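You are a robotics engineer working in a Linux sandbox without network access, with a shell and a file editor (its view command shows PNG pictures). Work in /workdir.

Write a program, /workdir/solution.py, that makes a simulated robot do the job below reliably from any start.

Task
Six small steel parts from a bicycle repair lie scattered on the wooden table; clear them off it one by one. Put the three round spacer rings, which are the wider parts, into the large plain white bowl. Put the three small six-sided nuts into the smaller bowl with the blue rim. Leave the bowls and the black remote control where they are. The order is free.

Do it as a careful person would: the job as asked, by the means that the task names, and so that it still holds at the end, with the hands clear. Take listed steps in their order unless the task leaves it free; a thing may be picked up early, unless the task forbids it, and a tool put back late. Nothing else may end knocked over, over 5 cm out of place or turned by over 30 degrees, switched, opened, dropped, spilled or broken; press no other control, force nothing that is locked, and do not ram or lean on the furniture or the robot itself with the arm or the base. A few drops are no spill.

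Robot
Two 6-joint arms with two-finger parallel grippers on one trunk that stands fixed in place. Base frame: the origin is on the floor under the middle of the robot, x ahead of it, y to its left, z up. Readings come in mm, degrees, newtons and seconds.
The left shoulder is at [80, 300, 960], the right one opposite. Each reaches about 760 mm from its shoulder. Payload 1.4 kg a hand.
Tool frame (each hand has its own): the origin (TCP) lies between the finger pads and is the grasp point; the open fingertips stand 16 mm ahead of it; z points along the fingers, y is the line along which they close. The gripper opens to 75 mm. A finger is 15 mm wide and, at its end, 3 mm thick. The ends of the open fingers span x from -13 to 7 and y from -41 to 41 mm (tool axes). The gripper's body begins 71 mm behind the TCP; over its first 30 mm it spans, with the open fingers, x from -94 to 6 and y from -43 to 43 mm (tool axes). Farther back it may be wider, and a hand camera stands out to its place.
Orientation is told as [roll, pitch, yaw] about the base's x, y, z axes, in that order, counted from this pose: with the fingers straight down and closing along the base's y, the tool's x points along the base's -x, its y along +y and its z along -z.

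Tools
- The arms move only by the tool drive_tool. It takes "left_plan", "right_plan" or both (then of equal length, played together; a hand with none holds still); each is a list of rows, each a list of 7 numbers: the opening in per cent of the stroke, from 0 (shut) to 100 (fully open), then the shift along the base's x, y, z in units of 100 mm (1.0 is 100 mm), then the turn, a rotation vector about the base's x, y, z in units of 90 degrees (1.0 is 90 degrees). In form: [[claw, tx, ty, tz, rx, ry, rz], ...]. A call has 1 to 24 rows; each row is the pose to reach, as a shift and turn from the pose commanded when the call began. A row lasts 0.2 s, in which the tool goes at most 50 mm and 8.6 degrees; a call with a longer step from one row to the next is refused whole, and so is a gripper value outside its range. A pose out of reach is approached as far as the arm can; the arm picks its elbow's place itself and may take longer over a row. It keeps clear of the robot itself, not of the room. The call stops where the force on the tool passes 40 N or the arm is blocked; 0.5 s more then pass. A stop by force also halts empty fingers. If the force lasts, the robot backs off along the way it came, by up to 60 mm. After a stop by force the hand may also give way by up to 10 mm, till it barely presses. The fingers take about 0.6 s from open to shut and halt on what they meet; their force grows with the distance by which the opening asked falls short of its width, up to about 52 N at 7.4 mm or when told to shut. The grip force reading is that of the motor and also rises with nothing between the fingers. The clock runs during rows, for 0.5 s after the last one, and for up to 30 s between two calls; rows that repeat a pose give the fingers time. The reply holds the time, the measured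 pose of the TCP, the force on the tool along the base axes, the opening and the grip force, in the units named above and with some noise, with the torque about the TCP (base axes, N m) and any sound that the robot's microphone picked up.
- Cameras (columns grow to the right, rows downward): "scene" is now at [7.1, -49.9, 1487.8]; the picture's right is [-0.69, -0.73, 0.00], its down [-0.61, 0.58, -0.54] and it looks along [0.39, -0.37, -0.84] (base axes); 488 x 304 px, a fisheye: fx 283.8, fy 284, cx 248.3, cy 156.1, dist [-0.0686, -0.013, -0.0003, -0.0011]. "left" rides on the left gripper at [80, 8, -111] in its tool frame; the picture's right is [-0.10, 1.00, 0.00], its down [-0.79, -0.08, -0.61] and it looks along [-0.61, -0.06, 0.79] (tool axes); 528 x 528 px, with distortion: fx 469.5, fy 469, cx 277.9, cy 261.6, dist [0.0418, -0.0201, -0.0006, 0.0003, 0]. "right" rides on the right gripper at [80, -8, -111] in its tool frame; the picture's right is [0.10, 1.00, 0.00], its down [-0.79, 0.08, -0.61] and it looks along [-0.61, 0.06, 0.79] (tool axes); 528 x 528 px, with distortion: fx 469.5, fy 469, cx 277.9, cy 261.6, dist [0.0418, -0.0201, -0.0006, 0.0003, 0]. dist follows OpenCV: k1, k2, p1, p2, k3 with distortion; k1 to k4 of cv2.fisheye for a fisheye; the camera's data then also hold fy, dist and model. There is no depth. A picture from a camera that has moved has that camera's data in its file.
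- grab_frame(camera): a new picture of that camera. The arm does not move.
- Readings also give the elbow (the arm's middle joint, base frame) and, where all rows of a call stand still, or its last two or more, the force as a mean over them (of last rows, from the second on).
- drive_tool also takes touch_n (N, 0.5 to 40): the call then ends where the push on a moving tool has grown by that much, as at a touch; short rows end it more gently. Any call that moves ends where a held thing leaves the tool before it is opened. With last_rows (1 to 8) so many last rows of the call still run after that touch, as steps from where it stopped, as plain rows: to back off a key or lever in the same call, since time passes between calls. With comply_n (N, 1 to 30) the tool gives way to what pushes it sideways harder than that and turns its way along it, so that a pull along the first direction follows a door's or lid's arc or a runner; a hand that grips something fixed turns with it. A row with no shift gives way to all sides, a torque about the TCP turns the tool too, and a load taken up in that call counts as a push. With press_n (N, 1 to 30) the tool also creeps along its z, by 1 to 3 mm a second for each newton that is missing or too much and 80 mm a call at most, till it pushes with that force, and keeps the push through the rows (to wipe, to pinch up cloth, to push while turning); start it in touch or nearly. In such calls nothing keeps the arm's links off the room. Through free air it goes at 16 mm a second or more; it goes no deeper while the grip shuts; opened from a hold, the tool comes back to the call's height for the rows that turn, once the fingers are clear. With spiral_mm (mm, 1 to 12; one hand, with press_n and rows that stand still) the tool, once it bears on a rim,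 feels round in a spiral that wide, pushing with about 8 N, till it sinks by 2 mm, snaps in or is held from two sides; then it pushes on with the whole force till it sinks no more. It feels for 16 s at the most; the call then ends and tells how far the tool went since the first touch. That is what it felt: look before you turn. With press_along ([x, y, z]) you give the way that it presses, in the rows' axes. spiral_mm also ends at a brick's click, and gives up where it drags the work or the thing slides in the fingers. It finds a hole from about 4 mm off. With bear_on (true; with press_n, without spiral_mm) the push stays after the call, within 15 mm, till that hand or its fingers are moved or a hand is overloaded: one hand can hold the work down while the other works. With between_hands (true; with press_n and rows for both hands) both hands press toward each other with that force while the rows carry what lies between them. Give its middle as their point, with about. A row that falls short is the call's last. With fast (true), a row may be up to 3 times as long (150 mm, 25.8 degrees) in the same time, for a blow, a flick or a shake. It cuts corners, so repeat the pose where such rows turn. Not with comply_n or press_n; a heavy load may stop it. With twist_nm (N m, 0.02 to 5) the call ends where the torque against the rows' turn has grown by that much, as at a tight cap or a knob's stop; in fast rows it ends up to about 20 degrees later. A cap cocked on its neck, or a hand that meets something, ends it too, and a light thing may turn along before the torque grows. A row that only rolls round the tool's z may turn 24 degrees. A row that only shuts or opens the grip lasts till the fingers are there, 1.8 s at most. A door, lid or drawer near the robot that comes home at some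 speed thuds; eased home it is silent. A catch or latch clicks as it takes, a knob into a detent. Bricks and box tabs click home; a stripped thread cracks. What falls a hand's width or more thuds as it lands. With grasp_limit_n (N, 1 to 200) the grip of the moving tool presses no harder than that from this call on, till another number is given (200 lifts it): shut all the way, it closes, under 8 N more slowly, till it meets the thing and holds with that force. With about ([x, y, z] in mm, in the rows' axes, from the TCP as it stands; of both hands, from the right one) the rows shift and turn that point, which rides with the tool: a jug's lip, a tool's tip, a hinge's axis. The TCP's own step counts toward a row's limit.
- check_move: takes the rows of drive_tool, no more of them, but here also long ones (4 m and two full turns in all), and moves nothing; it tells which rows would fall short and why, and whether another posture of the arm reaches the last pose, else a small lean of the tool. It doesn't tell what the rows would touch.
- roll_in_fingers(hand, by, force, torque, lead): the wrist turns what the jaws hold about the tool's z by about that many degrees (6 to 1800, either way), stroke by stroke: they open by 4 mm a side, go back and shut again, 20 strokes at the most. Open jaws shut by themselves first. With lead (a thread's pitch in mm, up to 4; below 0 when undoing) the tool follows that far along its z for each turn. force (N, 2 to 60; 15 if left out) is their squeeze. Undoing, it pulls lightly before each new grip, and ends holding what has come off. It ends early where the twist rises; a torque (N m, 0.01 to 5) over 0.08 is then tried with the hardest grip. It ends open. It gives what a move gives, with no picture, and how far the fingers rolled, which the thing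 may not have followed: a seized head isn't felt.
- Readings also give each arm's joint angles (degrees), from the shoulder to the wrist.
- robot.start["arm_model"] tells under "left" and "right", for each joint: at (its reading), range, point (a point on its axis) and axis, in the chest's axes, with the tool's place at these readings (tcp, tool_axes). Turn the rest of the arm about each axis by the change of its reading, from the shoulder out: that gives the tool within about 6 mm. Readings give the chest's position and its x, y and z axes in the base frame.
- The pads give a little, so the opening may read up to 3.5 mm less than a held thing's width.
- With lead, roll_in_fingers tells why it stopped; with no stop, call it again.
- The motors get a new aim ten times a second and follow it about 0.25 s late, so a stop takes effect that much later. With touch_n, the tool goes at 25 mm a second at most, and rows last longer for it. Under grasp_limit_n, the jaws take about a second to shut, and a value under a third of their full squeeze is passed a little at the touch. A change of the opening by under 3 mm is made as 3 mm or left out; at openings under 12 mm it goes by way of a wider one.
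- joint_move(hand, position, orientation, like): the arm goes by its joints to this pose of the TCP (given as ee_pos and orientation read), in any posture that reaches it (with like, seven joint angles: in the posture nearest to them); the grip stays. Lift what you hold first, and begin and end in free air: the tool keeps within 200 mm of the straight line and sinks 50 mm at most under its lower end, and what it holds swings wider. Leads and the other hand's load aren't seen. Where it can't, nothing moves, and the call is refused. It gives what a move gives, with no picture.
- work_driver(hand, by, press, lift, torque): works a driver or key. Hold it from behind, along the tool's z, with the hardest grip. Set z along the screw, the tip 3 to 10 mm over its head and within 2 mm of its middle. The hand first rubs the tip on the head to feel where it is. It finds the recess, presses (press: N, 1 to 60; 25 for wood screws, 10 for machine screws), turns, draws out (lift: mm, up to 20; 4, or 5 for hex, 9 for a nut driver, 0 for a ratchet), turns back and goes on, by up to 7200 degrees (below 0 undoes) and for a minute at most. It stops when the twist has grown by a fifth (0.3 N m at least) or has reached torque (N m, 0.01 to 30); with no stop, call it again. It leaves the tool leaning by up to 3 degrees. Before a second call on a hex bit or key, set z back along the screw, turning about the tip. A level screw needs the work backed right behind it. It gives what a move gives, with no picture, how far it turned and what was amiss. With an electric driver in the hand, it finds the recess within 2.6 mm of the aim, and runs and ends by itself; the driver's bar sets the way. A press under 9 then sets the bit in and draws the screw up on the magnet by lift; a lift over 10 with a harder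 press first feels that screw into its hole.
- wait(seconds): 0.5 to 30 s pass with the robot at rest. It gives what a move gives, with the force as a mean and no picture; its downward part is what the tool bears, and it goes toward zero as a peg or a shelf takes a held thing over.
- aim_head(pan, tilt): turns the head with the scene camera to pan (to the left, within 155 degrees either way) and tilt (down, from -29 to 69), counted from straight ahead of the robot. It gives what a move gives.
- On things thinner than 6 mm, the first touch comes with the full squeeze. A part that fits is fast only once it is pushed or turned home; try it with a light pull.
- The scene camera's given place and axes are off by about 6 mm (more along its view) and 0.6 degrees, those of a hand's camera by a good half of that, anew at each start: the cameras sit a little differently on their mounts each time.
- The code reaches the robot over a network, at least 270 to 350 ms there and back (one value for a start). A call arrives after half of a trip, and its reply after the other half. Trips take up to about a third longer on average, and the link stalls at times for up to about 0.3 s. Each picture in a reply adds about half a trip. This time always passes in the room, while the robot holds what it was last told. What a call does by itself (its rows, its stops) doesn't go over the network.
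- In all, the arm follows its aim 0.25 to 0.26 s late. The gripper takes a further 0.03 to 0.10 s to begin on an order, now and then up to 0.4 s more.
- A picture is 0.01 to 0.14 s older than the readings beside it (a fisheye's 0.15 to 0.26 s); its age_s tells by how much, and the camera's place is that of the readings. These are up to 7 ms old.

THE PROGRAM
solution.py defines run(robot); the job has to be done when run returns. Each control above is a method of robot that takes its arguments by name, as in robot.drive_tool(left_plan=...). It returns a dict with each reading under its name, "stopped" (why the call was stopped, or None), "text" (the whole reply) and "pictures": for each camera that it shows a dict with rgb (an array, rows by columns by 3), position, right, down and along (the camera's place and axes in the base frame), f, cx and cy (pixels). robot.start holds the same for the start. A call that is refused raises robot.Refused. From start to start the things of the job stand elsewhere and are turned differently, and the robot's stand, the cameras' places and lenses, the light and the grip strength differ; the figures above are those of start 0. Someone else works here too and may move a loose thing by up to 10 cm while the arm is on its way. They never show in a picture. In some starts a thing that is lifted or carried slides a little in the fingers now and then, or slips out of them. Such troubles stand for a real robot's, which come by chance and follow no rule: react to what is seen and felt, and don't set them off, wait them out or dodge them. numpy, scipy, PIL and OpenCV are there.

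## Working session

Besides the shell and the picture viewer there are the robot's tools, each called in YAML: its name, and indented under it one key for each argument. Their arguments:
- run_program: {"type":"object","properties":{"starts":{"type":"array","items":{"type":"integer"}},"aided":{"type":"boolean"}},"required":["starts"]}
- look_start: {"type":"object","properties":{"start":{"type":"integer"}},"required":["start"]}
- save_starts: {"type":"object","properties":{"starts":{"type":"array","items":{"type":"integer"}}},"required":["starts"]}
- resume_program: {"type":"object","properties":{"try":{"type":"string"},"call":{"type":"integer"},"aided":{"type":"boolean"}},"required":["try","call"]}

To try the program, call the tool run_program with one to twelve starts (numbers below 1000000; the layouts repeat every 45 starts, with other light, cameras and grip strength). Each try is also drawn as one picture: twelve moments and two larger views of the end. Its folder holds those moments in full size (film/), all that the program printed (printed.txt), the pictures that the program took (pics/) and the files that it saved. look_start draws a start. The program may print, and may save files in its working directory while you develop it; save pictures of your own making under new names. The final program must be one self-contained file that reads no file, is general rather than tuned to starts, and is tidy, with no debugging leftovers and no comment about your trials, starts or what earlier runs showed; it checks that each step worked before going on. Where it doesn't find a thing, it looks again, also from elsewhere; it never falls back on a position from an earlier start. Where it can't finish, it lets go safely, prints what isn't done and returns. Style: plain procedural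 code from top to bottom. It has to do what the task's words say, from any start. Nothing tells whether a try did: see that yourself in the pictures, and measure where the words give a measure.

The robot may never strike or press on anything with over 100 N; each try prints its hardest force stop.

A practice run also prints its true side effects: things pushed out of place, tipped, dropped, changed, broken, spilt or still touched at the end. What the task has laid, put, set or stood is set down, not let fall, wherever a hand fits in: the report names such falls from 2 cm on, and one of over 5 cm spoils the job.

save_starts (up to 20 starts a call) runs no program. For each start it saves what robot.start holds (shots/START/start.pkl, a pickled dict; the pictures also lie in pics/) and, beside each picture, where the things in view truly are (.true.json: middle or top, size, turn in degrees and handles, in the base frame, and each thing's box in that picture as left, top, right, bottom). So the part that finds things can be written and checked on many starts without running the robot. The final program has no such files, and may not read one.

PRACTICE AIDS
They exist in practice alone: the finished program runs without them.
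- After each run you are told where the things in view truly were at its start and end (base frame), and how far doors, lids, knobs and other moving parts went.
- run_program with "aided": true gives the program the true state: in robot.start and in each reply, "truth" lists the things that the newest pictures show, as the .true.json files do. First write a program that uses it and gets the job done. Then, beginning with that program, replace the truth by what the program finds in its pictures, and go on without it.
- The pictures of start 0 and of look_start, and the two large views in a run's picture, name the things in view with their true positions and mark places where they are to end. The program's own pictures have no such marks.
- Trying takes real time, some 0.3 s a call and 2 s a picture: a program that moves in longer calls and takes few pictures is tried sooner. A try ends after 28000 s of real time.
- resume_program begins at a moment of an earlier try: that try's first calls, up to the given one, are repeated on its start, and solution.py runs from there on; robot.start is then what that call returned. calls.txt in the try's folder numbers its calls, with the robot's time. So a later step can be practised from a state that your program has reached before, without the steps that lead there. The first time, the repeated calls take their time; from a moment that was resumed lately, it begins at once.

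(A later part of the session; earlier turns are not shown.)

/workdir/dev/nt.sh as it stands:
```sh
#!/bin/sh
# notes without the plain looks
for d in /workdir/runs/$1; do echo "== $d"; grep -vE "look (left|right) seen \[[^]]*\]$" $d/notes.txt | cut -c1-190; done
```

```bash
cd /workdir; dev/nt.sh "013_*" | grep -v "options\|NEW.*NEW\|width [0-9.]*$" | sed 's/present True//; s/the commanded pose is now.*//; s/stopped in//' | cut -c1-150
```

```text
== /workdir/runs/013_start15
  20 look left seen ['r4', 'r6', 'n7'] NEW n7 [ 553.5 -176.4]
  27 look right seen ['n3', 'b8'] NEW b8 [ 666.8 -227. ]
  30 look right seen ['w9'] NEW w9 [730.8  -1.5]
  44 look right seen ['r0', 'n1', 'n2', 'n3', 'b8'] GONE r5 GONE n7
  50 look right seen ['n10'] NEW n10 [ 437.7 -340. ] GONE n1
  70 pick right nut [ 438.7 -339.8] missing [-0.7  1.   0.5]  1.3 46.0 head -6 tilt 10 102.6
  77 release 17.5 head 7 tilt 36 53.3 missing [0.6 0.5 1.2] width 20.9 
  93 pick right nut [ 595.8 -348.5] missing [-0.2  0.5  0.3]  7.4 46.0 head -25 tilt 20 55.9
 100 release 23.5 head 7 tilt 32 45.2 missing [ 0.1 -0.4  0.3] width 20.9 pad [ 659.9 -230.3  786.1] true [ 673. -234.  783.]
 116 pick right nut [ 640.8 -357.5] missing [-0.4 -0.2  0.3]  10.5 46.0 head -16 tilt 30 56.0
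 123 release 22.5 head 7 tilt 36 57.2 missing [-1.3 -0.6 -1.6] width 20.9 pad [ 662.  -230.   787.8] true [ 674. -236.  784.]
 142 pick left ring [457.1  51. ] missing [-0.2  0.6 -1.2]  1.0 58.0 head -32 tilt 10 70.2
 147 pick left ring [457.1  51. ] missing [ 0.1  0.3 -0.8]  1.0 58.0 head -32 tilt 10 69.9
 156 release 49.5 head -25 tilt 62 26.6 missing [-2.2  1.8 -0.2] width 31.9 pad [729.   -6.5 810.5] true [735.  -8. 811.]
 175 pick right ring [ 540.6 -155.4] missing [-0.2 -0.7 -0.8]  1.0 58.0 head 17 tilt 10 50.5
 184 release 49.5 head 24 tilt 62 28.0 missing [-0.7 -0.2 -0.9] width 32.6 pad [727.   -4.9 811.1] true [739. -12. 807.]
 201 pick left ring [561.2  61.2] missing [-0.6  0.6  0.2]  5.3 58.0 head -25 tilt 20 46.2
 210 release 48.7 head -25 tilt 62 25.9 missing [-4.2  2.5  0.4] width 28.8 pad [730.6  -7.7 810. ] true [735.  -9. 809.]
 215 cpu 88.2
== /workdir/runs/013_start18
  10 look right seen ['n0', 'n1', 'n2'] NEW n2 [506.5  58. ]
  26 look left seen ['w8'] NEW w8 [707.7 206.7]
  29 look left seen ['b9'] NEW b9 [766.3  -1. ]
  40 look left seen ['r4', 'n6', 'n7', 'b9'] GONE n1 GONE n2
  51 pick left nut [497.1  64.6] missing [-0.5  0.2 -0.4]  1.3 46.0 head -28 tilt 10 55.9
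  57 release 49.1 head -22 tilt 66 29.0 missing [ 0.7  1.8 -1.5] width 20.8 pad [748.4  20.7 811.8] true [486. 127. 765.]
  75 pick left nut [ 542.9 -131.3] missing [-1.5  1.7 -1.7]  17.8 46.0 head -52 tilt 44 50.1
  80 pick left nut [ 542.9 -131.3] missing [-1.3  2.5 -2.4]  17.8 46.0 head -52 tilt 44 51.1
  85 pick left nut [ 542.9 -131.3] missing [-1.5  0.7 -2.2]  17.8 46.0 head -52 tilt 44 50.4
  91 release 45.7 head -22 tilt 68 22.7 missing [ 0.7  0.9 -0.8] width 20.8 pad [756.3  21.8 810.2] true [486. 127. 765.]
 110 pick left nut [643.5 -52.6] missing [-1.9  2.  -0.9]  21.5 46.0 head -36 tilt 52 47.6
 115 pick left nut [643.5 -52.7] missing [-1.   0.  -1.4]  21.5 46.0 head -36 tilt 52 48.2
 123 release 45.4 head -22 tilt 68 22.4 missing [ 0.3 -0.1  2. ] width 20.8 pad [757.4  23.2 807.5] true [486. 127. 765.]
 140 pick left ring [483.8 129.1] missing [-0.2 -0.2  0. ]  1.0 58.0 head -22 tilt 10 76.1
 147 release 25.5 head 8 tilt 48 46.1 missing [-0.4 -0.2  0.4] width 32.9 pad [724.3 220.6 786. ] true [725. 219. 786.]
 163 pick left ring [496.3 223. ] missing [0.4 0.  0.5]  1.0 58.0 head -10 tilt 10 82.3
 170 release 34.0 head -7 tilt 44 48.8 missing [ 0.7 -0.6  0.1] width 32.2 pad [708.2 220.2 794.8] true [709. 215. 795.]
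 188 pick left ring [599.9 358.8] missing [-0.7  0.1  0.5]  4.0 58.0 head 6 tilt 20 56.9
 197 release 31.9 head -7 tilt 44 48.7 missing [-2.7  0.4 -2.8] width 28.5 pad [711.2 218.8 796.6] true [712. 217. 792.]
 202 cpu 76.6
== /workdir/runs/013_start25
  10 look right seen ['n0', 'n1', 'n2'] NEW n2 [ 628.6 -250.7]
  26 look left seen ['w6'] NEW w6 [762.   49.6]
  30 look right seen ['n0', 'b7'] NEW b7 [ 819.  -199.7]
  51 pick right nut [ 633.2 -379.2] missing [-0.9 -0.4  0.7]  10.0 46.0 head -18 tilt 25 49.6
  59 release 45.6 head 7 tilt 68 28.7 missing [-1.2  0.1  2.2] width 20.5 pad [ 806.9 -211.2  805.9] true [ 763. -321.  764.]
  75 pick right nut [ 636.  -253.2] missing [-0.2  0.2 -0.2]  11.3 46.0 head 20 tilt 25 47.8
  82 release 45.6 head 7 tilt 68 25.3 missing [-0.5 -0.   1.3] width 20.2 pad [ 808.1 -211.2  806.8] true [ 763. -321.  764.]
  99 pick right nut [ 763.8 -330.9] missing [-1.2  0.2  0.1]  37.3 46.0 head -3 tilt 52 31.6
 105 release 45.4 head 7 tilt 68 21.2 missing [-0.1  1.2  1.1] width 20.9 pad [ 808.3 -211.6  808.3] true [ 802. -203.  802.]
 125 pick left ring [592.3 -24.8] missing [-1.7  0.7 -0.5]  14.0 58.0 head -32 tilt 40 55.1
 134 release 55.9 head -18 tilt 68 24.4 missing [1.3 2.1 1.5] width 31.7 pad [765.5  63.4 817. ] true [759.  70. 811.]
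 150 pick left ring [632.3 115.6] missing [-0.  -1.   0.6]  11.5 58.0 head -18 tilt 35 58.6
 157 release 55.1 head -18 tilt 68 28.6 missing [ 0.5 -0.5  2.1] width 28.4 pad [765.8  65.  815.4] true [768.  68. 817.]
 173 pick left ring [681.7 191.3] missing [ 0.5 -1.   0.8]  14.0 58.0 head -10 tilt 40 52.4
 182 release 54.8 head -18 tilt 68 28.3 missing [-1.9  0.  -3.1] width 32.8 pad [768.   64.4 820.8] true [761.  69. 812.]
 187 cpu 78.3
== /workdir/runs/013_start3
  17 look left seen ['r3'] NEW r3 [573.9  88. ]
  30 look right seen ['b8'] NEW b8 [ 805.2 -151.2]
  48 pick right nut [ 491.1 -296.1] missing [0.5 0.1 0.7]  4.3 46.0 head 26 tilt 10 85.7
  55 release 46.9 head 12 tilt 68 28.8 missing [-1.   0.2 -0.1] width 20.9 pad [ 791.  -146.4  808.2] true [ 509. -105.  765.]
  71 pick right nut [ 621.  -202.8] missing [-0.6 -0.2  1.1]  8.5 46.0 head -5 tilt 25 50.2
  79 release 45.6 head 12 tilt 68 29.2 missing [-0.2  0.2  0.4] width 20.9 pad [ 788.9 -144.3  807.6] true [ 509. -105.  765.]
  95 pick right nut [ 683.8 -359.1] missing [-0.9  0.4  0.8]  15.5 46.0 head -15 tilt 40 55.0
 102 release 47.4 head 12 tilt 68 30.7 missing [-0.9 -0.4 -0.1] width 20.9 pad [ 788.3 -142.4  811.1] true [ 509. -105.  765.]
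 121 pick left ring [484.9 -47.2] missing [-0.4  0.2 -0.4]  4.0 58.0 head -39 tilt 20 51.2
 129 release 24.2 head -38 tilt 52 28.4 missing [-0.3  0.6 -1.4] width 28.6 pad [700.8  24.4 787.2] true [703.  22. 779.]
 131 STOPPED drive_tool  row 10 (left hand): the force on the tool passed its limit at 40 N (the readings are from after the stop); 
 132 STOPPED drive_tool  row 4 (left hand): the force on the tool passed its limit at 48 N (the readings are from after the stop); 
 133 STOPPED drive_tool  row 4 (left hand): the force on the tool passed its limit at 40 N (the readings are from after the stop); 
 134 STOPPED drive_tool  row 4 (left hand): the force on the tool passed its limit at 40 N (the readings are from after the stop); 
 151 pick left ring [ 498.4 -105.3] missing [-1.9  0.9 -1.5]  9.0 58.0 head -43 tilt 30 48.5
 156 pick left ring [ 498.2 -105.4] missing [-0.4 -0.1 -0.7]  9.0 58.0 head -43 tilt 30 49.5
 165 release 33.7 head -23 tilt 48 41.6 missing [-0.4  1.  -1.1] width 31.7 pad [685.4  38.8 797.3] true [694.  34. 795.]
 174 look left seen [] GONE r5
 181 look left seen ['w4', 'r9'] NEW r9 [500.9  87.1]
 194 pick left ring [501.4  89. ] missing [-0.6  1.2  0.3]  1.0 58.0 head -26 tilt 10 61.8
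 201 release 35.4 head -23 tilt 48 45.1 missing [-0.2  0.7 -0.4] width 32.9 pad [683.4  39.7 796.8] true [693.  35. 797.]
 206 cpu 77.5
== /workdir/runs/013_start32
   7 look right seen ['n0'] NEW n0 [ 567.  -314.7]
  10 look right seen ['n1'] NEW n1 [ 679.7 -147.7]
  20 look left seen ['r2', 'r4'] NEW r4 [679.2 259. ]
  23 look left seen ['r2', 'r3', 'r4', 'n5'] NEW n5 [683.1 171.2]
  31 look left seen ['b6', 'w9'] NEW w9 [717.7 144. ]
  50 pick right nut [ 555.8 -110.3] missing [-1.6 -1.8 -0.2]  3.8 46.0 head 22 tilt 15 49.1
  55 pick right nut [ 556.  -110.6] missing [-1.8 -1.  -0.6]  3.8 46.0 head 22 tilt 15 49.8
  64 release 19.4 head 22 tilt 40 50.4 missing [0.3 1.  3.8] width 20.4 
  80 pick right nut [ 571.5 -312.5] missing [-0.5  0.2  0.1]  4.7 46.0 head -21 tilt 15 60.5
  87 release 25.6 head 22 tilt 40 55.1 missing [-0.8 -0.2 -1.1] width 21.0 pad [643.3 -62.7 789. ] true [ 683. -159.  764.]
 107 pick right nut [ 687.9 -152.5] missing [-2.  -2.9 -1.2]  28.5 46.0 head 43 tilt 50 54.7
 112 pick right nut [ 687.9 -152.5] missing [-3.3  0.1 -1. ]  28.5 46.0 head 43 tilt 50 54.7
 117 pick right nut [ 687.9 -152.5] missing [ 0.1 -1.6 -0.7]  28.5 46.0 head 43 tilt 50 54.5
 125 release 23.2 head 22 tilt 40 53.5 missing [-0.4 -0.4  1.7] width 18.3 pad [645.7 -62.7 785.7] true [554.  10. 765.]
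 142 pick left ring [453.3 230.8] missing [-0.2 -0.5  0.6]  1.0 58.0 head -10 tilt 10 98.6
 149 release 27.5 head 1 tilt 58 40.6 missing [-1.6 -0.2 -1.6] width 28.8 pad [751.1 136.  789.9] true [752. 128. 790.]
 166 pick left ring [557.9  16.5] missing [0.1 1.1 0. ]  6.5 58.0 head -30 tilt 25 52.6
 174 release 36.0 head -14 tilt 50 46.9 missing [-0.7 -0.1  1. ] width 33.0 pad [720.2 137.  797.1] true [717. 126. 796.]
 191 pick left ring [668.1 254.7] missing [-1.3 -0.1  0.5]  16.5 58.0 head -24 tilt 40 63.5
 198 release 35.0 head -14 tilt 50 46.7 missing [0.4 0.1 0.9] width 32.8 pad [719.5 136.1 797.1] true [716. 129. 794.]
 204 cpu 74.2
== /workdir/runs/013_start7
   7 look right seen ['n0'] NEW n0 [ 476.1 -387.6]
  10 look right seen ['n0', 'n1'] NEW n1 [ 653.3 -344.7]
  17 look left seen ['r2'] NEW r2 [584.8 168.5]
  30 look right seen ['n1', 'b7'] NEW b7 [ 603.  -222.3]
  48 pick right nut [ 460.6 -379.5] missing [-0.1 -1.6  0.2]  3.8 46.0 head 4 tilt 10 93.7
  54 release 15.8 head 7 tilt 24 54.1 missing [0.4 0.9 1.7] width 20.9 
  72 pick right nut [ 643.7 -342.3] missing [-2.   0.7  0.4]  10.0 46.0 head 1 tilt 30 54.9
  77 pick right nut [ 643.2 -342.2] missing [-0.7 -0.   0.2]  10.0 46.0 head 1 tilt 30 55.9
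  83 release 22.1 head 7 tilt 28 67.8 missing [0.2 0.1 0.6] width 20.9 pad [ 605.1 -223.7  785.1] true [ 614. -227.  781.]
  89 look right seen ['w3', 'r5', 'r6', 'n8'] NEW n8 [ 450.1 -155.5]
 101 pick right ring [ 473.2 -104.6] missing [-0.8 -1.1 -0.6]  1.6 58.0 head 20 tilt 10 75.0
 108 release 23.2 head 21 tilt 40 45.5 missing [-0.2 -1.2 -2.2] width 28.8 pad [659.3 -72.6 786.3] true [661. -78. 780.]
 126 pick right nut [ 448.9 -156.4] missing [-1.  -1.2 -0.3]  3.7 46.0 head 0 tilt 10 91.5
 132 release 23.2 head 7 tilt 20 50.4 missing [-0.9 -0.6 -1.7] width 20.9 pad [ 604.8 -241.5  786.9] true [ 612. -243.  785.]
 148 pick right ring [ 497.3 -163.5] missing [-0.4 -0.4  0.4]  1.5 58.0 head 17 tilt 15 84.0
 155 release 32.0 head 21 tilt 40 50.2 missing [0.2 0.  0.5] width 32.6 pad [644.9 -59.1 793. ] true [654. -64. 790.]
 174 pick left ring [575.6 170.4] missing [-1.4 -0.3  0.4]  1.5 58.0 head -14 tilt 15 46.9
 181 release 40.1 head -33 tilt 60 38.4 missing [-1.2 -1.8  0.7] width 32.8 pad [663.8 -90.9 800.5] true [666. -93. 799.]
 186 cpu 65.5
```

```bash
cd /workdir; ls; ls dev dev/src; wc -l dev/src/*.py
```

```text
__pycache__
dev
pics
runs
shots
solution.py
start0
view
dev:
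005_start0.obs
005_start14.obs
005_start26.obs
010_start25.res
010_start36.res
012_start22.res
012_start25.res
012_start3.res
012_start6.res
an1.py
an2.py
an3.py
base.py
build.sh
cam.py
collect.py
ed.py
exp1.py
kin.py
layouts.py
lib.py
logproxy.py
nt.sh
old_scene.py
reach.py
src
t_calls.py
t_exp1.py
t_far.py
t_find.py
t_lag.py
t_moves.py
t_plan.py
t_replay.py
t_res.py
t_res2.py
t_res3.py
t_res4.py
t_scene.py
t_show.py
tips.py
vis.py

dev/src:
10_head.py
20_geom.py
25_arm.py
30_cam.py
40_find.py
42_head.py
45_calib.py
50_move.py
60_plan.py
70_job.py
   30 dev/src/10_head.py
   38 dev/src/20_geom.py
  102 dev/src/25_arm.py
   50 dev/src/30_cam.py
  126 dev/src/40_find.py
   46 dev/src/42_head.py
  150 dev/src/45_calib.py
  106 dev/src/50_move.py
  161 dev/src/60_plan.py
  213 dev/src/70_job.py
 1022 total
```

```bash
cd /workdir; cat dev/src/10_head.py dev/src/20_geom.py dev/src/25_arm.py dev/src/30_cam.py
```

```text
"""Clears three spacer rings and three nuts off a table, each kind into its bowl.

The head camera finds the things roughly. The hand cameras find them exactly, and their
pictures also calibrate the arms, whose readings are some millimetres and degrees off.
Lengths are in mm and angles in degrees; places are in the base frame.
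"""
from types import SimpleNamespace as Record

import cv2
import numpy as np
from scipy import ndimage
from scipy.optimize import least_squares, minimize
from scipy.spatial.transform import Rotation

# ---------------------------------------------------------------- the things of the job

TABLE = 760.0  # nominal height of the table top; the calibration takes up any difference
RADIUS = {"ring": 17.0, "nut": 10.2, "white bowl": 75.0, "blue bowl": 52.0}
EDGE_RADIUS = {"ring": 17.0, "nut": 9.5, "white bowl": 75.0, "blue bowl": 49.0}
EDGE_STEP = {"ring": 0.05, "nut": 0.05, "white bowl": 0.025, "blue bowl": -0.05}
LEAST = {"ring": Record(score=0.7, share=0.7, new_score=0.82, new_share=0.9),
         "nut": Record(score=0.7, share=0.7, new_score=0.82, new_share=0.9),
         "white bowl": Record(score=0.5, share=0.4, new_score=0.55, new_share=0.7),
         "blue bowl": Record(score=0.75, share=0.4, new_score=0.9, new_share=0.7)}
SIGHT_RANGE = 520.0
HEIGHT = {"ring": 10.0, "nut": 8.0, "white bowl": 71.0, "blue bowl": 51.0}
BOWL_FOR = {"ring": "white bowl", "nut": "blue bowl"}
PARTS = ("ring", "nut")
BOWLS = ("blue bowl", "white bowl")
PARTS_OF_A_KIND = 3


# ---------------------------------------------------------------- geometry

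def turn(vector):
    """Rotation matrices from rotation vectors."""
    vector = np.asarray(vector, float)
    flat = Rotation.from_rotvec(vector.reshape(-1, 3), degrees=True).as_matrix()
    return flat.reshape(vector.shape[:-1] + (3, 3))


def turn_vector(matrix):
    return Rotation.from_matrix(matrix).as_rotvec(degrees=True)


def apply(matrix, vector):
    return np.einsum("...ij,...j->...i", matrix, vector)


def length(vector):
    return np.linalg.norm(vector, axis=-1)


def bearing(vector):
    return np.degrees(np.arctan2(vector[..., 1], vector[..., 0]))


def direction(angle):
    return np.stack([np.cos(np.radians(angle)), np.sin(np.radians(angle))], -1)


def at_height(xy, z):
    xy = np.asarray(xy, float)
    return np.concatenate([xy, np.broadcast_to(z, xy.shape[:-1])[..., None]], -1)


def combinations(*choices):
    return [grid.ravel().astype(float) for grid in np.meshgrid(*choices, indexing="ij")]


# ---------------------------------------------------------------- the model of an arm

JOINTS = [0, 1, 3, 4, 5, 6]  # the third of the seven listed joints does not move
FINGERS_DOWN = np.diag([-1.0, 1.0, -1.0])
PARKED = np.array([-28.0, -10.0, 104.0, 86.0, 90.0, 0.0])  # folded beside the trunk
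READY = np.array([0.0, 35.0, 85.0, 45.0, 90.0, 0.0])
STROKE = 75.0

# With its elbow nearly straight an arm moves sloppily and reads its friction as a large force.
ELBOW = 2
BENT, STRETCHED = 40.0, 22.0  # the least elbow angle: as a rule, and where reach demands it

# How far an arm's readings may be off: the zeros of six joints, the sag of three,
# the camera's shift and turn on its mount, and the whole arm's shift against the table.
ERROR_SIZES = np.array([0.7, 1, 1, 2, 2, 2] + [0.6] * 3 + [3.5] * 3 + [0.4] * 3 + [6, 6, 2])
NO_ERRORS = np.zeros(len(ERROR_SIZES))


def tool_axes(heading, tilt):
    """The tool with level fingertips that lean forward by tilt, towards heading."""
    return turn(np.multiply.outer(heading, [0, 0, 1])) @ turn(np.multiply.outer(tilt, [0, -1, 0])) @ FINGERS_DOWN


def read_pose(reply, side):
    axes = Rotation.from_euler("xyz", reply[side + "_orientation"], degrees=True).as_matrix() @ FINGERS_DOWN
    return np.array(reply[side + "_ee_pos"], float), axes


def make_arm(start, index, side):
    model = {key: np.array(value, float) for key, value in start["arm_model"][side].items()}
    chest, axis = np.array(start["chest position"]), model["axis"][JOINTS]
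    limits = model["range"][JOINTS] + [2, -2]
    place, axes = read_pose(start, side)
    camera = make_view(start["pictures"][side])
    return Record(
        index=index, side=side, zero=model["at"][JOINTS], axis=axis / length(axis)[:, None], limits=limits,
        point=model["point"][JOINTS] + chest, tcp=model["tcp"] + chest,
        axes=Rotation.from_matrix(model["tool_axes"].T).as_matrix(),
        camera_place=(camera.place - place) @ axes, camera_axes=axes.T @ camera.axes,
        joints=model["at"][JOINTS], command=model["at"][JOINTS], width=start[side + "_width"],
        opening=STROKE, errors=NO_ERRORS, views=0, linked=False)


def chain(arm, joints):
    """The tool's place and axes, then each joint's axis and a point on it."""
    rotation = np.broadcast_to(np.eye(3), joints.shape[:-1] + (3, 3))
    shift, axes, points = 0.0, [], []
    for index, (axis, point) in enumerate(zip(arm.axis, arm.point)):
        axes.append(rotation @ axis)
        points.append(rotation @ point + shift)
        rotation = rotation @ turn(np.multiply.outer(joints[..., index] - arm.zero[index], axis))
        shift = points[-1] - rotation @ point
    return rotation @ arm.tcp + shift, rotation @ arm.axes, np.stack(axes, -2), np.stack(points, -2)


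def true_chain(arm, joints, errors):
    """The same for an arm whose readings are off by these errors."""
    points = chain(arm, joints)[3]
    bent = joints + errors[..., :6]
    bent[..., 1:4] += errors[..., 6:9] * length((points[..., 5:, :] - points[..., 1:4, :])[..., :2]) / 500
    place, *rest = chain(arm, bent)
    return place + errors[..., 15:], *rest


def true_pose(arm, joints):
    return true_chain(arm, joints, arm.errors)[:2]


def camera_pose(arm, place, axes, errors):
    return (place + apply(axes, arm.camera_place + errors[..., 9:12]),
            axes @ turn(errors[..., 12:15]) @ arm.camera_axes)


def solve_joints(arm, place, axes, seed, errors, limits):
    """Joint angles that bring the tool as near as it gets to poses, and by how much it misses."""
    joints = np.broadcast_to(seed, place.shape[:-1] + (6,))
    for _ in range(20):
        at, at_axes, axis, point = true_chain(arm, joints, errors)
        miss = np.concatenate([place - at, 3 * turn_vector(axes @ at_axes.swapaxes(-1, -2))], -1)
        slopes = np.concatenate([np.radians(np.cross(axis, at[..., None, :] - point)), 3 * axis], -1)
        pull = apply(slopes, miss)
        slopes[((joints <= limits[:, 0]) & (pull < 0)) | ((joints >= limits[:, 1]) & (pull > 0))] = 0
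        normal = slopes @ slopes.swapaxes(-1, -2) + np.multiply.outer(0.005 + 0.04 * length(miss), np.eye(6))
        step = np.linalg.solve(normal, apply(slopes, miss)[..., None])[..., 0]
        joints = np.clip(joints + step / np.maximum(np.abs(step).max(-1, keepdims=True) / 25, 1), *limits.T)
    return joints, length(miss)


def joints_for(arm, place, axes, seed=None, elbow=BENT):
    """What the joints have to read for the tool to be truly at these poses, and the miss."""
    if seed is None:
        seed = READY + np.multiply.outer(bearing(place - arm.point[0]) * arm.axis[0, 2], np.eye(6)[0])
    limits = arm.limits.copy()
    limits[ELBOW, 0] = elbow
    return solve_joints(arm, place, axes, seed, arm.errors, limits)


def joints_read(arm, place, axes, seed):
    """The joint angles behind a pose that the robot has read; poses come with finer digits."""
    return solve_joints(arm, place, axes, seed, NO_ERRORS, arm.limits + [-2, 2])[0]


# ---------------------------------------------------------------- cameras

def make_view(picture):
    """A picture and its camera. Wood has warmth; steel and china have next to none."""
    rgb = cv2.GaussianBlur(np.asarray(picture["rgb"], np.float32), (0, 0), 0.6)
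    value = rgb.max(2)
    warmth = np.log((0.6 * rgb[..., 0] + 0.4 * rgb[..., 1] + 12) / (rgb[..., 2] + 12))
    brightness = np.percentile(value, 90)
    patches = ndimage.label(value < 0.42 * brightness)[0]
    gripper = np.isin(patches, patches[-1]) & (patches > 0)
    return Record(
        value=value, free=~ndimage.binary_dilation(gripper, iterations=4),
        warmth=warmth, light=np.log(rgb.mean(2) + 25), brightness=brightness,
        wood_warmth=np.percentile(warmth[value > 0.5 * brightness], 80),
        place=np.array(picture["position"], float),
        axes=Rotation.from_matrix(np.array([picture["right"], picture["down"], picture["along"]]).T).as_matrix(),
        focal=np.array([picture["f"], picture.get("fy", picture["f"])], float),
        centre=np.array([picture["cx"], picture["cy"]], float),
        dist=np.array(picture.get("dist", [0.0] * 5), float), fisheye=picture.get("model") == "fisheye")


def project(view, points):
    """Pixels at which points appear."""
    seen = (np.asarray(points, float) - view.place) @ view.axes
    flat = seen[..., :2] / np.maximum(seen[..., 2:], 1.0)
    square = flat[..., :1] ** 2 + flat[..., 1:] ** 2 + 1e-12
    if view.fisheye:
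        angle = np.arctan(np.sqrt(square))
        stretch = angle * np.polyval([*view.dist[3::-1], 1], angle ** 2) / np.sqrt(square)
    else:
        stretch = np.polyval([view.dist[1], view.dist[0], 1], np.minimum(square, 1.2))
    return view.centre + view.focal * flat * stretch


def sample(image, pixels):
    """An image's values at rows and columns of pixels; NaN outside the picture."""
    pixels = np.clip(pixels, -50, 5000).astype(np.float32)
    return cv2.remap(np.asarray(image, np.float32), pixels, None, cv2.INTER_LINEAR,
                     borderMode=cv2.BORDER_CONSTANT, borderValue=(np.nan,) * 4)


def sight_lines(view, pixels):
    """Lines of sight through pixels, in the camera's axes."""
    flat = (np.asarray(pixels, float) - view.centre) / view.focal
    for _ in range(8):
        flat = flat + (pixels - project(view, view.place + at_height(flat, 1.0) @ view.axes.T * 100)) / view.focal
    lines = at_height(flat, 1.0)
    return lines / length(lines)[..., None]
```

```bash
cd /workdir; cat dev/src/40_find.py dev/src/42_head.py dev/src/45_calib.py
```

```text
# ---------------------------------------------------------------- finding things in a picture

def outline(kind, yaw, count):
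    """Points of the edge that shows best: a part's top face, a bowl's rim. Yaw is a flat's normal."""
    angle = (np.arange(count) + 0.5) * 360 / count
    radius = EDGE_RADIUS[kind] / (np.cos(np.radians(angle % 60 - 30)) if kind == "nut" else np.ones(count))
    return radius[:, None] * direction(angle + yaw - 30)


def edge_slopes(view, blur):
    """Slopes of warmth and light along columns and rows; NaN on the gripper."""
    slopes = [ndimage.gaussian_filter(image, blur, order) * np.hypot(blur, 1)
              for image in (view.warmth, view.light) for order in ((0, 1), (1, 0))]
    return np.where(view.free[..., None], np.stack(slopes, -1), np.nan).astype(np.float32)


def outline_match(view, slopes, kind, outlines, softness=1.0):
    """How well outlines follow edges with warmer ground outside, and the share of each in view."""
    pixels = project(view, at_height(outlines, TABLE + HEIGHT[kind]))
    along = np.roll(pixels, -1, 1) - np.roll(pixels, 1, 1)
    along /= length(along)[..., None] + 1e-9
    outward = along[..., ::-1] * [-1, 1]
    found = sample(slopes, pixels) / softness
    warmer = (found[..., :2] * outward).sum(-1)
    across, lengthwise = (np.abs((found[..., 2:] * way).sum(-1)) for way in (outward, along))
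    evidence = np.tanh(warmer / EDGE_STEP[kind]) + 0.5 * (np.tanh(across / 0.1) - np.tanh(lengthwise / 0.1))
    share = np.isfinite(evidence).mean(-1)
    return np.nan_to_num(evidence).mean(-1) / np.maximum(share, 0.45), share


def fit_outline(view, slopes, kind, near, size):
    """Fits place, size and yaw of one thing, starting near it."""
    def match(values, softness):
        points = values[:2] + values[2] * outline(kind, values[3], 120)
        return [value[0] for value in outline_match(view, slopes, kind, points[None], softness)]

    def misfit(values):
        return -match(values, 2.5)[0]

    yaws = range(0, 60, 10) if kind == "nut" else [0]
    start = min((np.r_[near, size * factor, yaw] for factor in (0.96, 1, 1.04) for yaw in yaws), key=misfit)
    simplex = start + np.vstack([np.zeros(4), np.diag([1.0, 1.0, 0.02, 6.0])])
    best = minimize(misfit, start, method="Nelder-Mead",
                    options={"initial_simplex": simplex, "xatol": 0.1, "fatol": 1e-3, "maxfev": 250}).x
    score, share = match(best, 1.0)
    return Record(kind=kind, place=best[:2], size=best[2], yaw=best[3], score=score, share=share)


def rough_outlines(view, slopes, kind, slack):
    """Places and sizes, best first, at which a round outline fits. Slack is the doubt about size."""
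    stride, beyond, spacing = (3, 0, 0.14) if kind in PARTS else (6, 90, 0.05)
    rows, columns = view.value.shape
    pixels = np.stack(np.meshgrid(np.arange(-beyond, columns + beyond, stride),
                                  np.arange(-beyond, rows + beyond, stride)), -1)
    lines = sight_lines(view, pixels) @ view.axes.T
    distance = (TABLE + HEIGHT[kind] - view.place[2]) / np.minimum(lines[..., 2], -1e-6)
    places = view.place[:2] + distance[..., None] * lines[..., :2]
    near = (distance > 0) & (distance < SIGHT_RANGE) & (lines[..., 2] < -0.28)
    if not near.any():
        return []
    sizes = np.exp(spacing * np.arange(-int(slack / spacing), int(slack / spacing) + 1))
    score = np.zeros(sizes.shape + near.shape)
    for layer, size in zip(score, sizes):
        layer[near] = outline_match(view, slopes, kind, places[near, None] + size * outline(kind, 0, 18))[0]
    peaks = np.argwhere((score == ndimage.maximum_filter(score, (1, 7, 7))) & (score > 0.35))
    peaks = peaks[np.argsort(-score[tuple(peaks.T)])]
    return [(places[row, column], sizes[layer]) for layer, row, column in peaks]


def colours_fit(view, kind, place, size):
    """A bowl is bright and pale inside; a part has wood around it."""
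    spread = RADIUS[kind] + 7 if kind in PARTS else 0.7 * RADIUS[kind]
    pixels = project(view, at_height(place + size * spread * direction(np.arange(0, 360, 10)), TABLE + HEIGHT[kind]))
    free, value, warmth = (sample(image, pixels[None])[0] for image in (view.free, view.value, view.warmth))
    coloured = warmth > 0 if kind in PARTS else warmth < max(0.8 * view.wood_warmth, 0.1)
    good = (free > 0.5) & (value > 0.4 * view.brightness) & coloured
    return good.sum() > 0.6 * max((free > 0.5).sum(), 25 if kind in PARTS else 10)


def hides(view, thing, kind, place, rim=0.0):
    """Whether a thing lies in the way from the camera to the top of another of this kind."""
    top = at_height(place, TABLE + HEIGHT[kind])
    heights = TABLE + HEIGHT[thing.kind] * np.array([0.5, 0.75, 1.0])
    passed = view.place + np.outer((heights - view.place[2]) / (top[2] - view.place[2]), top - view.place)
    return (length(passed[:, :2] - thing.place) < (RADIUS[thing.kind] + rim) * np.array([0.9, 0.97, 1])).any()


def find_things(view, kinds, slack, bowls):
    """Fits of all things of these kinds that a hand camera shows, apart from the known bowls' contents."""
    coarse, fine = edge_slopes(view, 1.8 if kinds is PARTS else 3.0), edge_slopes(view, 1.0)
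    found = []
    for kind in kinds:
        others = [bowl for bowl in bowls if bowl.kind != kind]
        fits = []
        for place, size in rough_outlines(view, coarse, kind, slack):
            hidden = any(hides(view, thing, kind, place) for thing in others + found)
            if len(fits) < (8 if kind in PARTS else 3) and not hidden and colours_fit(view, kind, place, size):
                fits.append(fit_outline(view, fine, kind, place, size))
        for fit in sorted(fits, key=lambda fit: -fit.score):
            least = LEAST[kind]
            sound = fit.score > least.score and fit.share > least.share and abs(np.log(fit.size)) < slack + 0.07
            fit.certain = fit.score > least.new_score and fit.share > least.new_share
            second_bowl = kind in BOWLS and any(other.kind == kind for other in found)
            if sound and not second_bowl and not any(hides(view, other, kind, fit.place) for other in found):
                found.append(fit)
    return found


def find_fingertip(view, guess):
    """The pixel of a dark fingertip that points up in the picture, against a bright ground."""
    column, row = np.round(guess).astype(int)
    box = view.value[max(row - 35, 0):row + 55, max(column - 40, 0):column + 40]
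    if box.shape != (90, 80):
        return None
    dark, bright = np.percentile(box[60:], 10), np.median(box[:20])
    patches = ndimage.label(box < (dark + bright) / 2)[0]
    lowest = patches[-1][patches[-1] > 0]
    if bright < dark + 70 or not len(lowest):
        return None
    finger = patches == np.bincount(lowest).argmax()
    top = np.argmax(finger.sum(1) >= 3)
    if not 3 <= top <= 65 or finger[top + 2].sum() > 16 or finger[top + 14].sum() > 30:
        return None
    return np.array([column - 40 + np.nonzero(finger[top + 1:top + 5])[1].mean(), row - 35 + top - 0.5])


# ---------------------------------------------------------------- the map of the table

CELL = 2.0
CELLS = np.stack(np.meshgrid(np.arange(100, 1100, CELL), np.arange(-800, 800, CELL), indexing="ij"), -1)


def disc(radius):
    size = 2 * round(radius / CELL) + 1
    return cv2.getStructuringElement(cv2.MORPH_ELLIPSE, (size, size))


def map_value(chart, places):
    index = np.rint((places[..., :2] - CELLS[0, 0]) / CELL).astype(int)
    return chart[np.clip(index[..., 0], 0, chart.shape[0] - 1), np.clip(index[..., 1], 0, chart.shape[1] - 1)]


def is_table(world, places):
    return map_value(world.table, places) & ~map_value(world.remote, places)


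def largest_patch(mask):
    patches = ndimage.label(mask)[0]
    return ((patches == np.bincount(patches[patches > 0], minlength=1).argmax()) & mask).astype(np.uint8)


def read_overview(world, view):
    """Maps the table and the remote control; returns the spots at which other things lie."""
    pixels = project(view, at_height(CELLS, TABLE + 5))
    value, warmth, light = (np.nan_to_num(sample(image, pixels)) for image in (view.value, view.warmth, view.light))
    bright = np.percentile(value, 85)
    wood = cv2.morphologyEx(largest_patch((value > 0.68 * bright) & (warmth > 0.03)), cv2.MORPH_CLOSE, disc(36))
    table = ndimage.binary_fill_holes(wood).astype(np.uint8)
    table = cv2.morphologyEx(table, cv2.MORPH_OPEN, np.ones((201, 201), np.uint8), borderValue=0)
    inner = cv2.erode(table, disc(10), borderValue=0) > 0
    black = cv2.morphologyEx((inner & (value < 0.5 * bright)).astype(np.uint8), cv2.MORPH_CLOSE, disc(20))
    remote = largest_patch(black > 0)
    world.table = cv2.dilate(table, disc(16)) > 0
    world.remote = cv2.dilate(remote * (remote.sum() * CELL ** 2 > 4000), disc(16)) > 0
    ground = inner & ~world.remote
    oddness = sum(weight * (cv2.morphologyEx(image * ground, cv2.MORPH_CLOSE, disc(24)) - image) * ground
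                  for image, weight in ((light, 1.0), (warmth, 0.5)))
    oddness = cv2.GaussianBlur(oddness, (0, 0), 8 / CELL)
    peaks = (oddness == cv2.dilate(oddness, disc(30))) & (oddness > 0.125)
    return CELLS[peaks]


# ---------------------------------------------------------------- calibration
# Every sighting of a thing or a fingertip gives three linear equations in the errors of
# the arm that saw it and in the thing's place. All of them are solved together.

FIRST_VIEWS = 3  # views of parts that an arm needs before its places are trusted


def make_sighting(arm, view, line, distance, depth_doubt, point, in_tool):
    """Equations which say that a point, of the room or the tool, lies on a line of sight."""
    trials = arm.errors + np.vstack([NO_ERRORS, np.diag(0.1 * ERROR_SIZES)])
    place, axes = true_chain(arm, view.joints, trials)[:2]
    camera, camera_axes = camera_pose(arm, place, axes, trials)
    depth = np.outer(line, line)
    weight = (np.eye(3) - depth) / (0.5 + 0.0015 * distance) + depth / (depth_doubt * distance)
    target = place + axes @ point if in_tool else point
    miss = (apply(camera_axes.swapaxes(1, 2), target - camera) - distance * line) @ weight
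    by_errors = (miss[1:] - miss[0]).T / (0.1 * ERROR_SIZES)
    by_place = (0 if in_tool else 1) * weight @ camera_axes[0].T[:, :2]
    return Record(arm=arm, thing=None, by_errors=by_errors, by_place=by_place, trust=1.0,
                  value=by_errors @ arm.errors + by_place @ point[:2] - miss[0])


def equations(world, sighting, thing):
    """A sighting's three rows in the whole system."""
    count = len(ERROR_SIZES)
    rows = np.zeros((3, 2 * count + 2 * len(world.things)))
    rows[:, sighting.arm.index * count:][:, :count] = sighting.by_errors
    if thing is not None:
        rows[:, 2 * count + 2 * thing.index:][:, :2] = sighting.by_place
    return rows


def calibrate(world):
    """Least squares over all sightings, with less trust in those that disagree."""
    rows = np.array([equations(world, sighting, sighting.thing) for sighting in world.sightings])
    values = np.array([sighting.value for sighting in world.sightings])
    trust = np.array([sighting.trust for sighting in world.sightings])
    prior = np.diag(np.r_[ERROR_SIZES ** -2, ERROR_SIZES ** -2, np.full(2 * len(world.things), 1e-9)])
    for _ in range(5):
        weighted = (rows * trust[:, None, None]).reshape(-1, len(prior))
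        world.doubt = np.linalg.inv(prior + weighted.T @ rows.reshape(-1, len(prior)))
        world.unknowns = world.doubt @ weighted.T @ values.ravel()
        trust = 1 / (1 + (length(rows @ world.unknowns - values) / 3) ** 2)
    errors, places = np.split(world.unknowns, [2 * len(ERROR_SIZES)])
    for arm, value in zip(world.arms, errors.reshape(2, -1)):
        arm.errors = value
    for thing, value in zip(world.things, places.reshape(-1, 2)):
        thing.place = value
    for sighting, value in zip(world.sightings, trust):
        sighting.trust = value


def surprise(world, sighting, thing):
    """By how many standard deviations a sighting misses a known thing."""
    rows = equations(world, sighting, thing)
    miss = rows @ world.unknowns - sighting.value
    return np.sqrt(miss @ np.linalg.solve(np.eye(3) + rows @ world.doubt @ rows.T, miss))


def place_camera(arm, view):
    view.place, view.axes = camera_pose(arm, *true_pose(arm, view.joints), arm.errors)


def note_fingertips(world, arm, view):
    place, axes = true_pose(arm, view.joints)
    for side in (-1, 1) if arm.width > 14 else ():
        tip = np.array([6.6, side * (arm.width / 2 + 1.5), 13.7])
        pixel = find_fingertip(view, project(view, place + axes @ tip))
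        if pixel is not None:
            distance = length(tip - arm.camera_place)
            world.sightings.append(make_sighting(arm, view, sight_lines(view, pixel), distance, 1.0, tip, True))
            calibrate(world)


def cover_held_part(arm, view):
    place, axes = true_pose(arm, view.joints)
    column, row = project(view, place + axes @ PAD)
    radius = view.focal[0] * (arm.width / 2 + 7) / length(PAD - arm.camera_place)
    rows, columns = np.indices(view.free.shape)
    view.free &= np.hypot(rows - row, columns - column) > radius


def note_things(world, arm, view, fits):
    """Enters what a picture shows: as a known thing where one fits, else as a new one."""
    waiting = []
    for fit in fits:
        top = at_height(fit.place, TABLE + HEIGHT[fit.kind])
        seen = (top - view.place) @ view.axes / fit.size
        depth_doubt = (0.05 if fit.kind in PARTS else 0.012) / fit.share ** 2
        waiting.append((fit, make_sighting(arm, view, seen / length(seen), length(seen), depth_doubt, top, False)))
    while waiting:
        pairs = [(surprise(world, sighting, thing), index, thing)
                 for index, (fit, sighting) in enumerate(waiting) for thing in on_table(world, fit.kind)
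                 if thing.seen_in is not view and (arm.linked or thing.kind in BOWLS or arm.side in thing.seen_by)]
        size, index, thing = min(pairs, key=lambda pair: pair[0], default=(np.inf, 0, None))
        fit, sighting = waiting.pop(index if size < 6 else 0)
        if size >= 6:
            if not fit.certain:
                continue
            for old in on_table(world, fit.kind):
                old.present = fit.kind in PARTS and (old.seen_in is view or length(old.place - fit.place) > 18)
            thing = Record(kind=fit.kind, index=len(world.things), present=True, seen_by=set(), tries=0)
            world.things.append(thing)
        sighting.thing, thing.yaw, thing.seen_in = thing, fit.yaw, view
        thing.seen_by.add(arm.side)
        for each in world.arms:
            each.linked |= len(thing.seen_by) == 2
        world.sightings.append(sighting)
        calibrate(world)


def on_table(world, *kinds):
    return [thing for thing in world.things if thing.present and thing.kind in kinds]


def plainly_in_view(world, view, thing):
    """Whether a picture would surely show a thing if it still lay at its place."""
    edge = at_height(thing.place + (RADIUS[thing.kind] + 5) * direction(np.arange(0, 360, 15)),
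                     TABLE + HEIGHT[thing.kind])
    way = edge.mean(0) - view.place
    covered = any(hides(view, bowl, thing.kind, thing.place, RADIUS[thing.kind] + 5)
                  for bowl in on_table(world, *BOWLS) if HEIGHT[bowl.kind] > HEIGHT[thing.kind])
    share = (sample(view.free, project(view, edge)[None]) > 0.5).mean()
    return share > (0.95 if thing.kind in PARTS else 0.8) and not covered and length(way) < min(0.85 * SIGHT_RANGE, -2.2 * way[2])


def look(world, arm):
    """Takes a picture with a hand camera and brings the calibration and the things up to date."""
    take_readings(arm, world.robot.wait(seconds=0.8))  # the hand swings for a moment after a move
    view = make_view(world.robot.grab_frame(camera=arm.side)["pictures"][arm.side])
    axes = view.axes @ arm.camera_axes.T
    view.joints = joints_read(arm, view.place - axes @ arm.camera_place, axes, arm.joints)
    place_camera(arm, view)
    if arm.opening:
        note_fingertips(world, arm, view)
    else:
        cover_held_part(arm, view)
    calibrated = arm.views >= FIRST_VIEWS
    for kinds in (BOWLS, PARTS) if calibrated else (PARTS,):
        place_camera(arm, view)
        fits = find_things(view, kinds, 0.06 if calibrated else 0.16, on_table(world, *BOWLS))
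        note_things(world, arm, view, [fit for fit in fits if is_table(world, fit.place)])
    place_camera(arm, view)
    for thing in on_table(world, *BOWLS, *PARTS):
        if calibrated and thing.seen_in is not view and plainly_in_view(world, view, thing):
            thing.present = False
    arm.views += any(thing.seen_in is view for thing in world.things)
    return view
```

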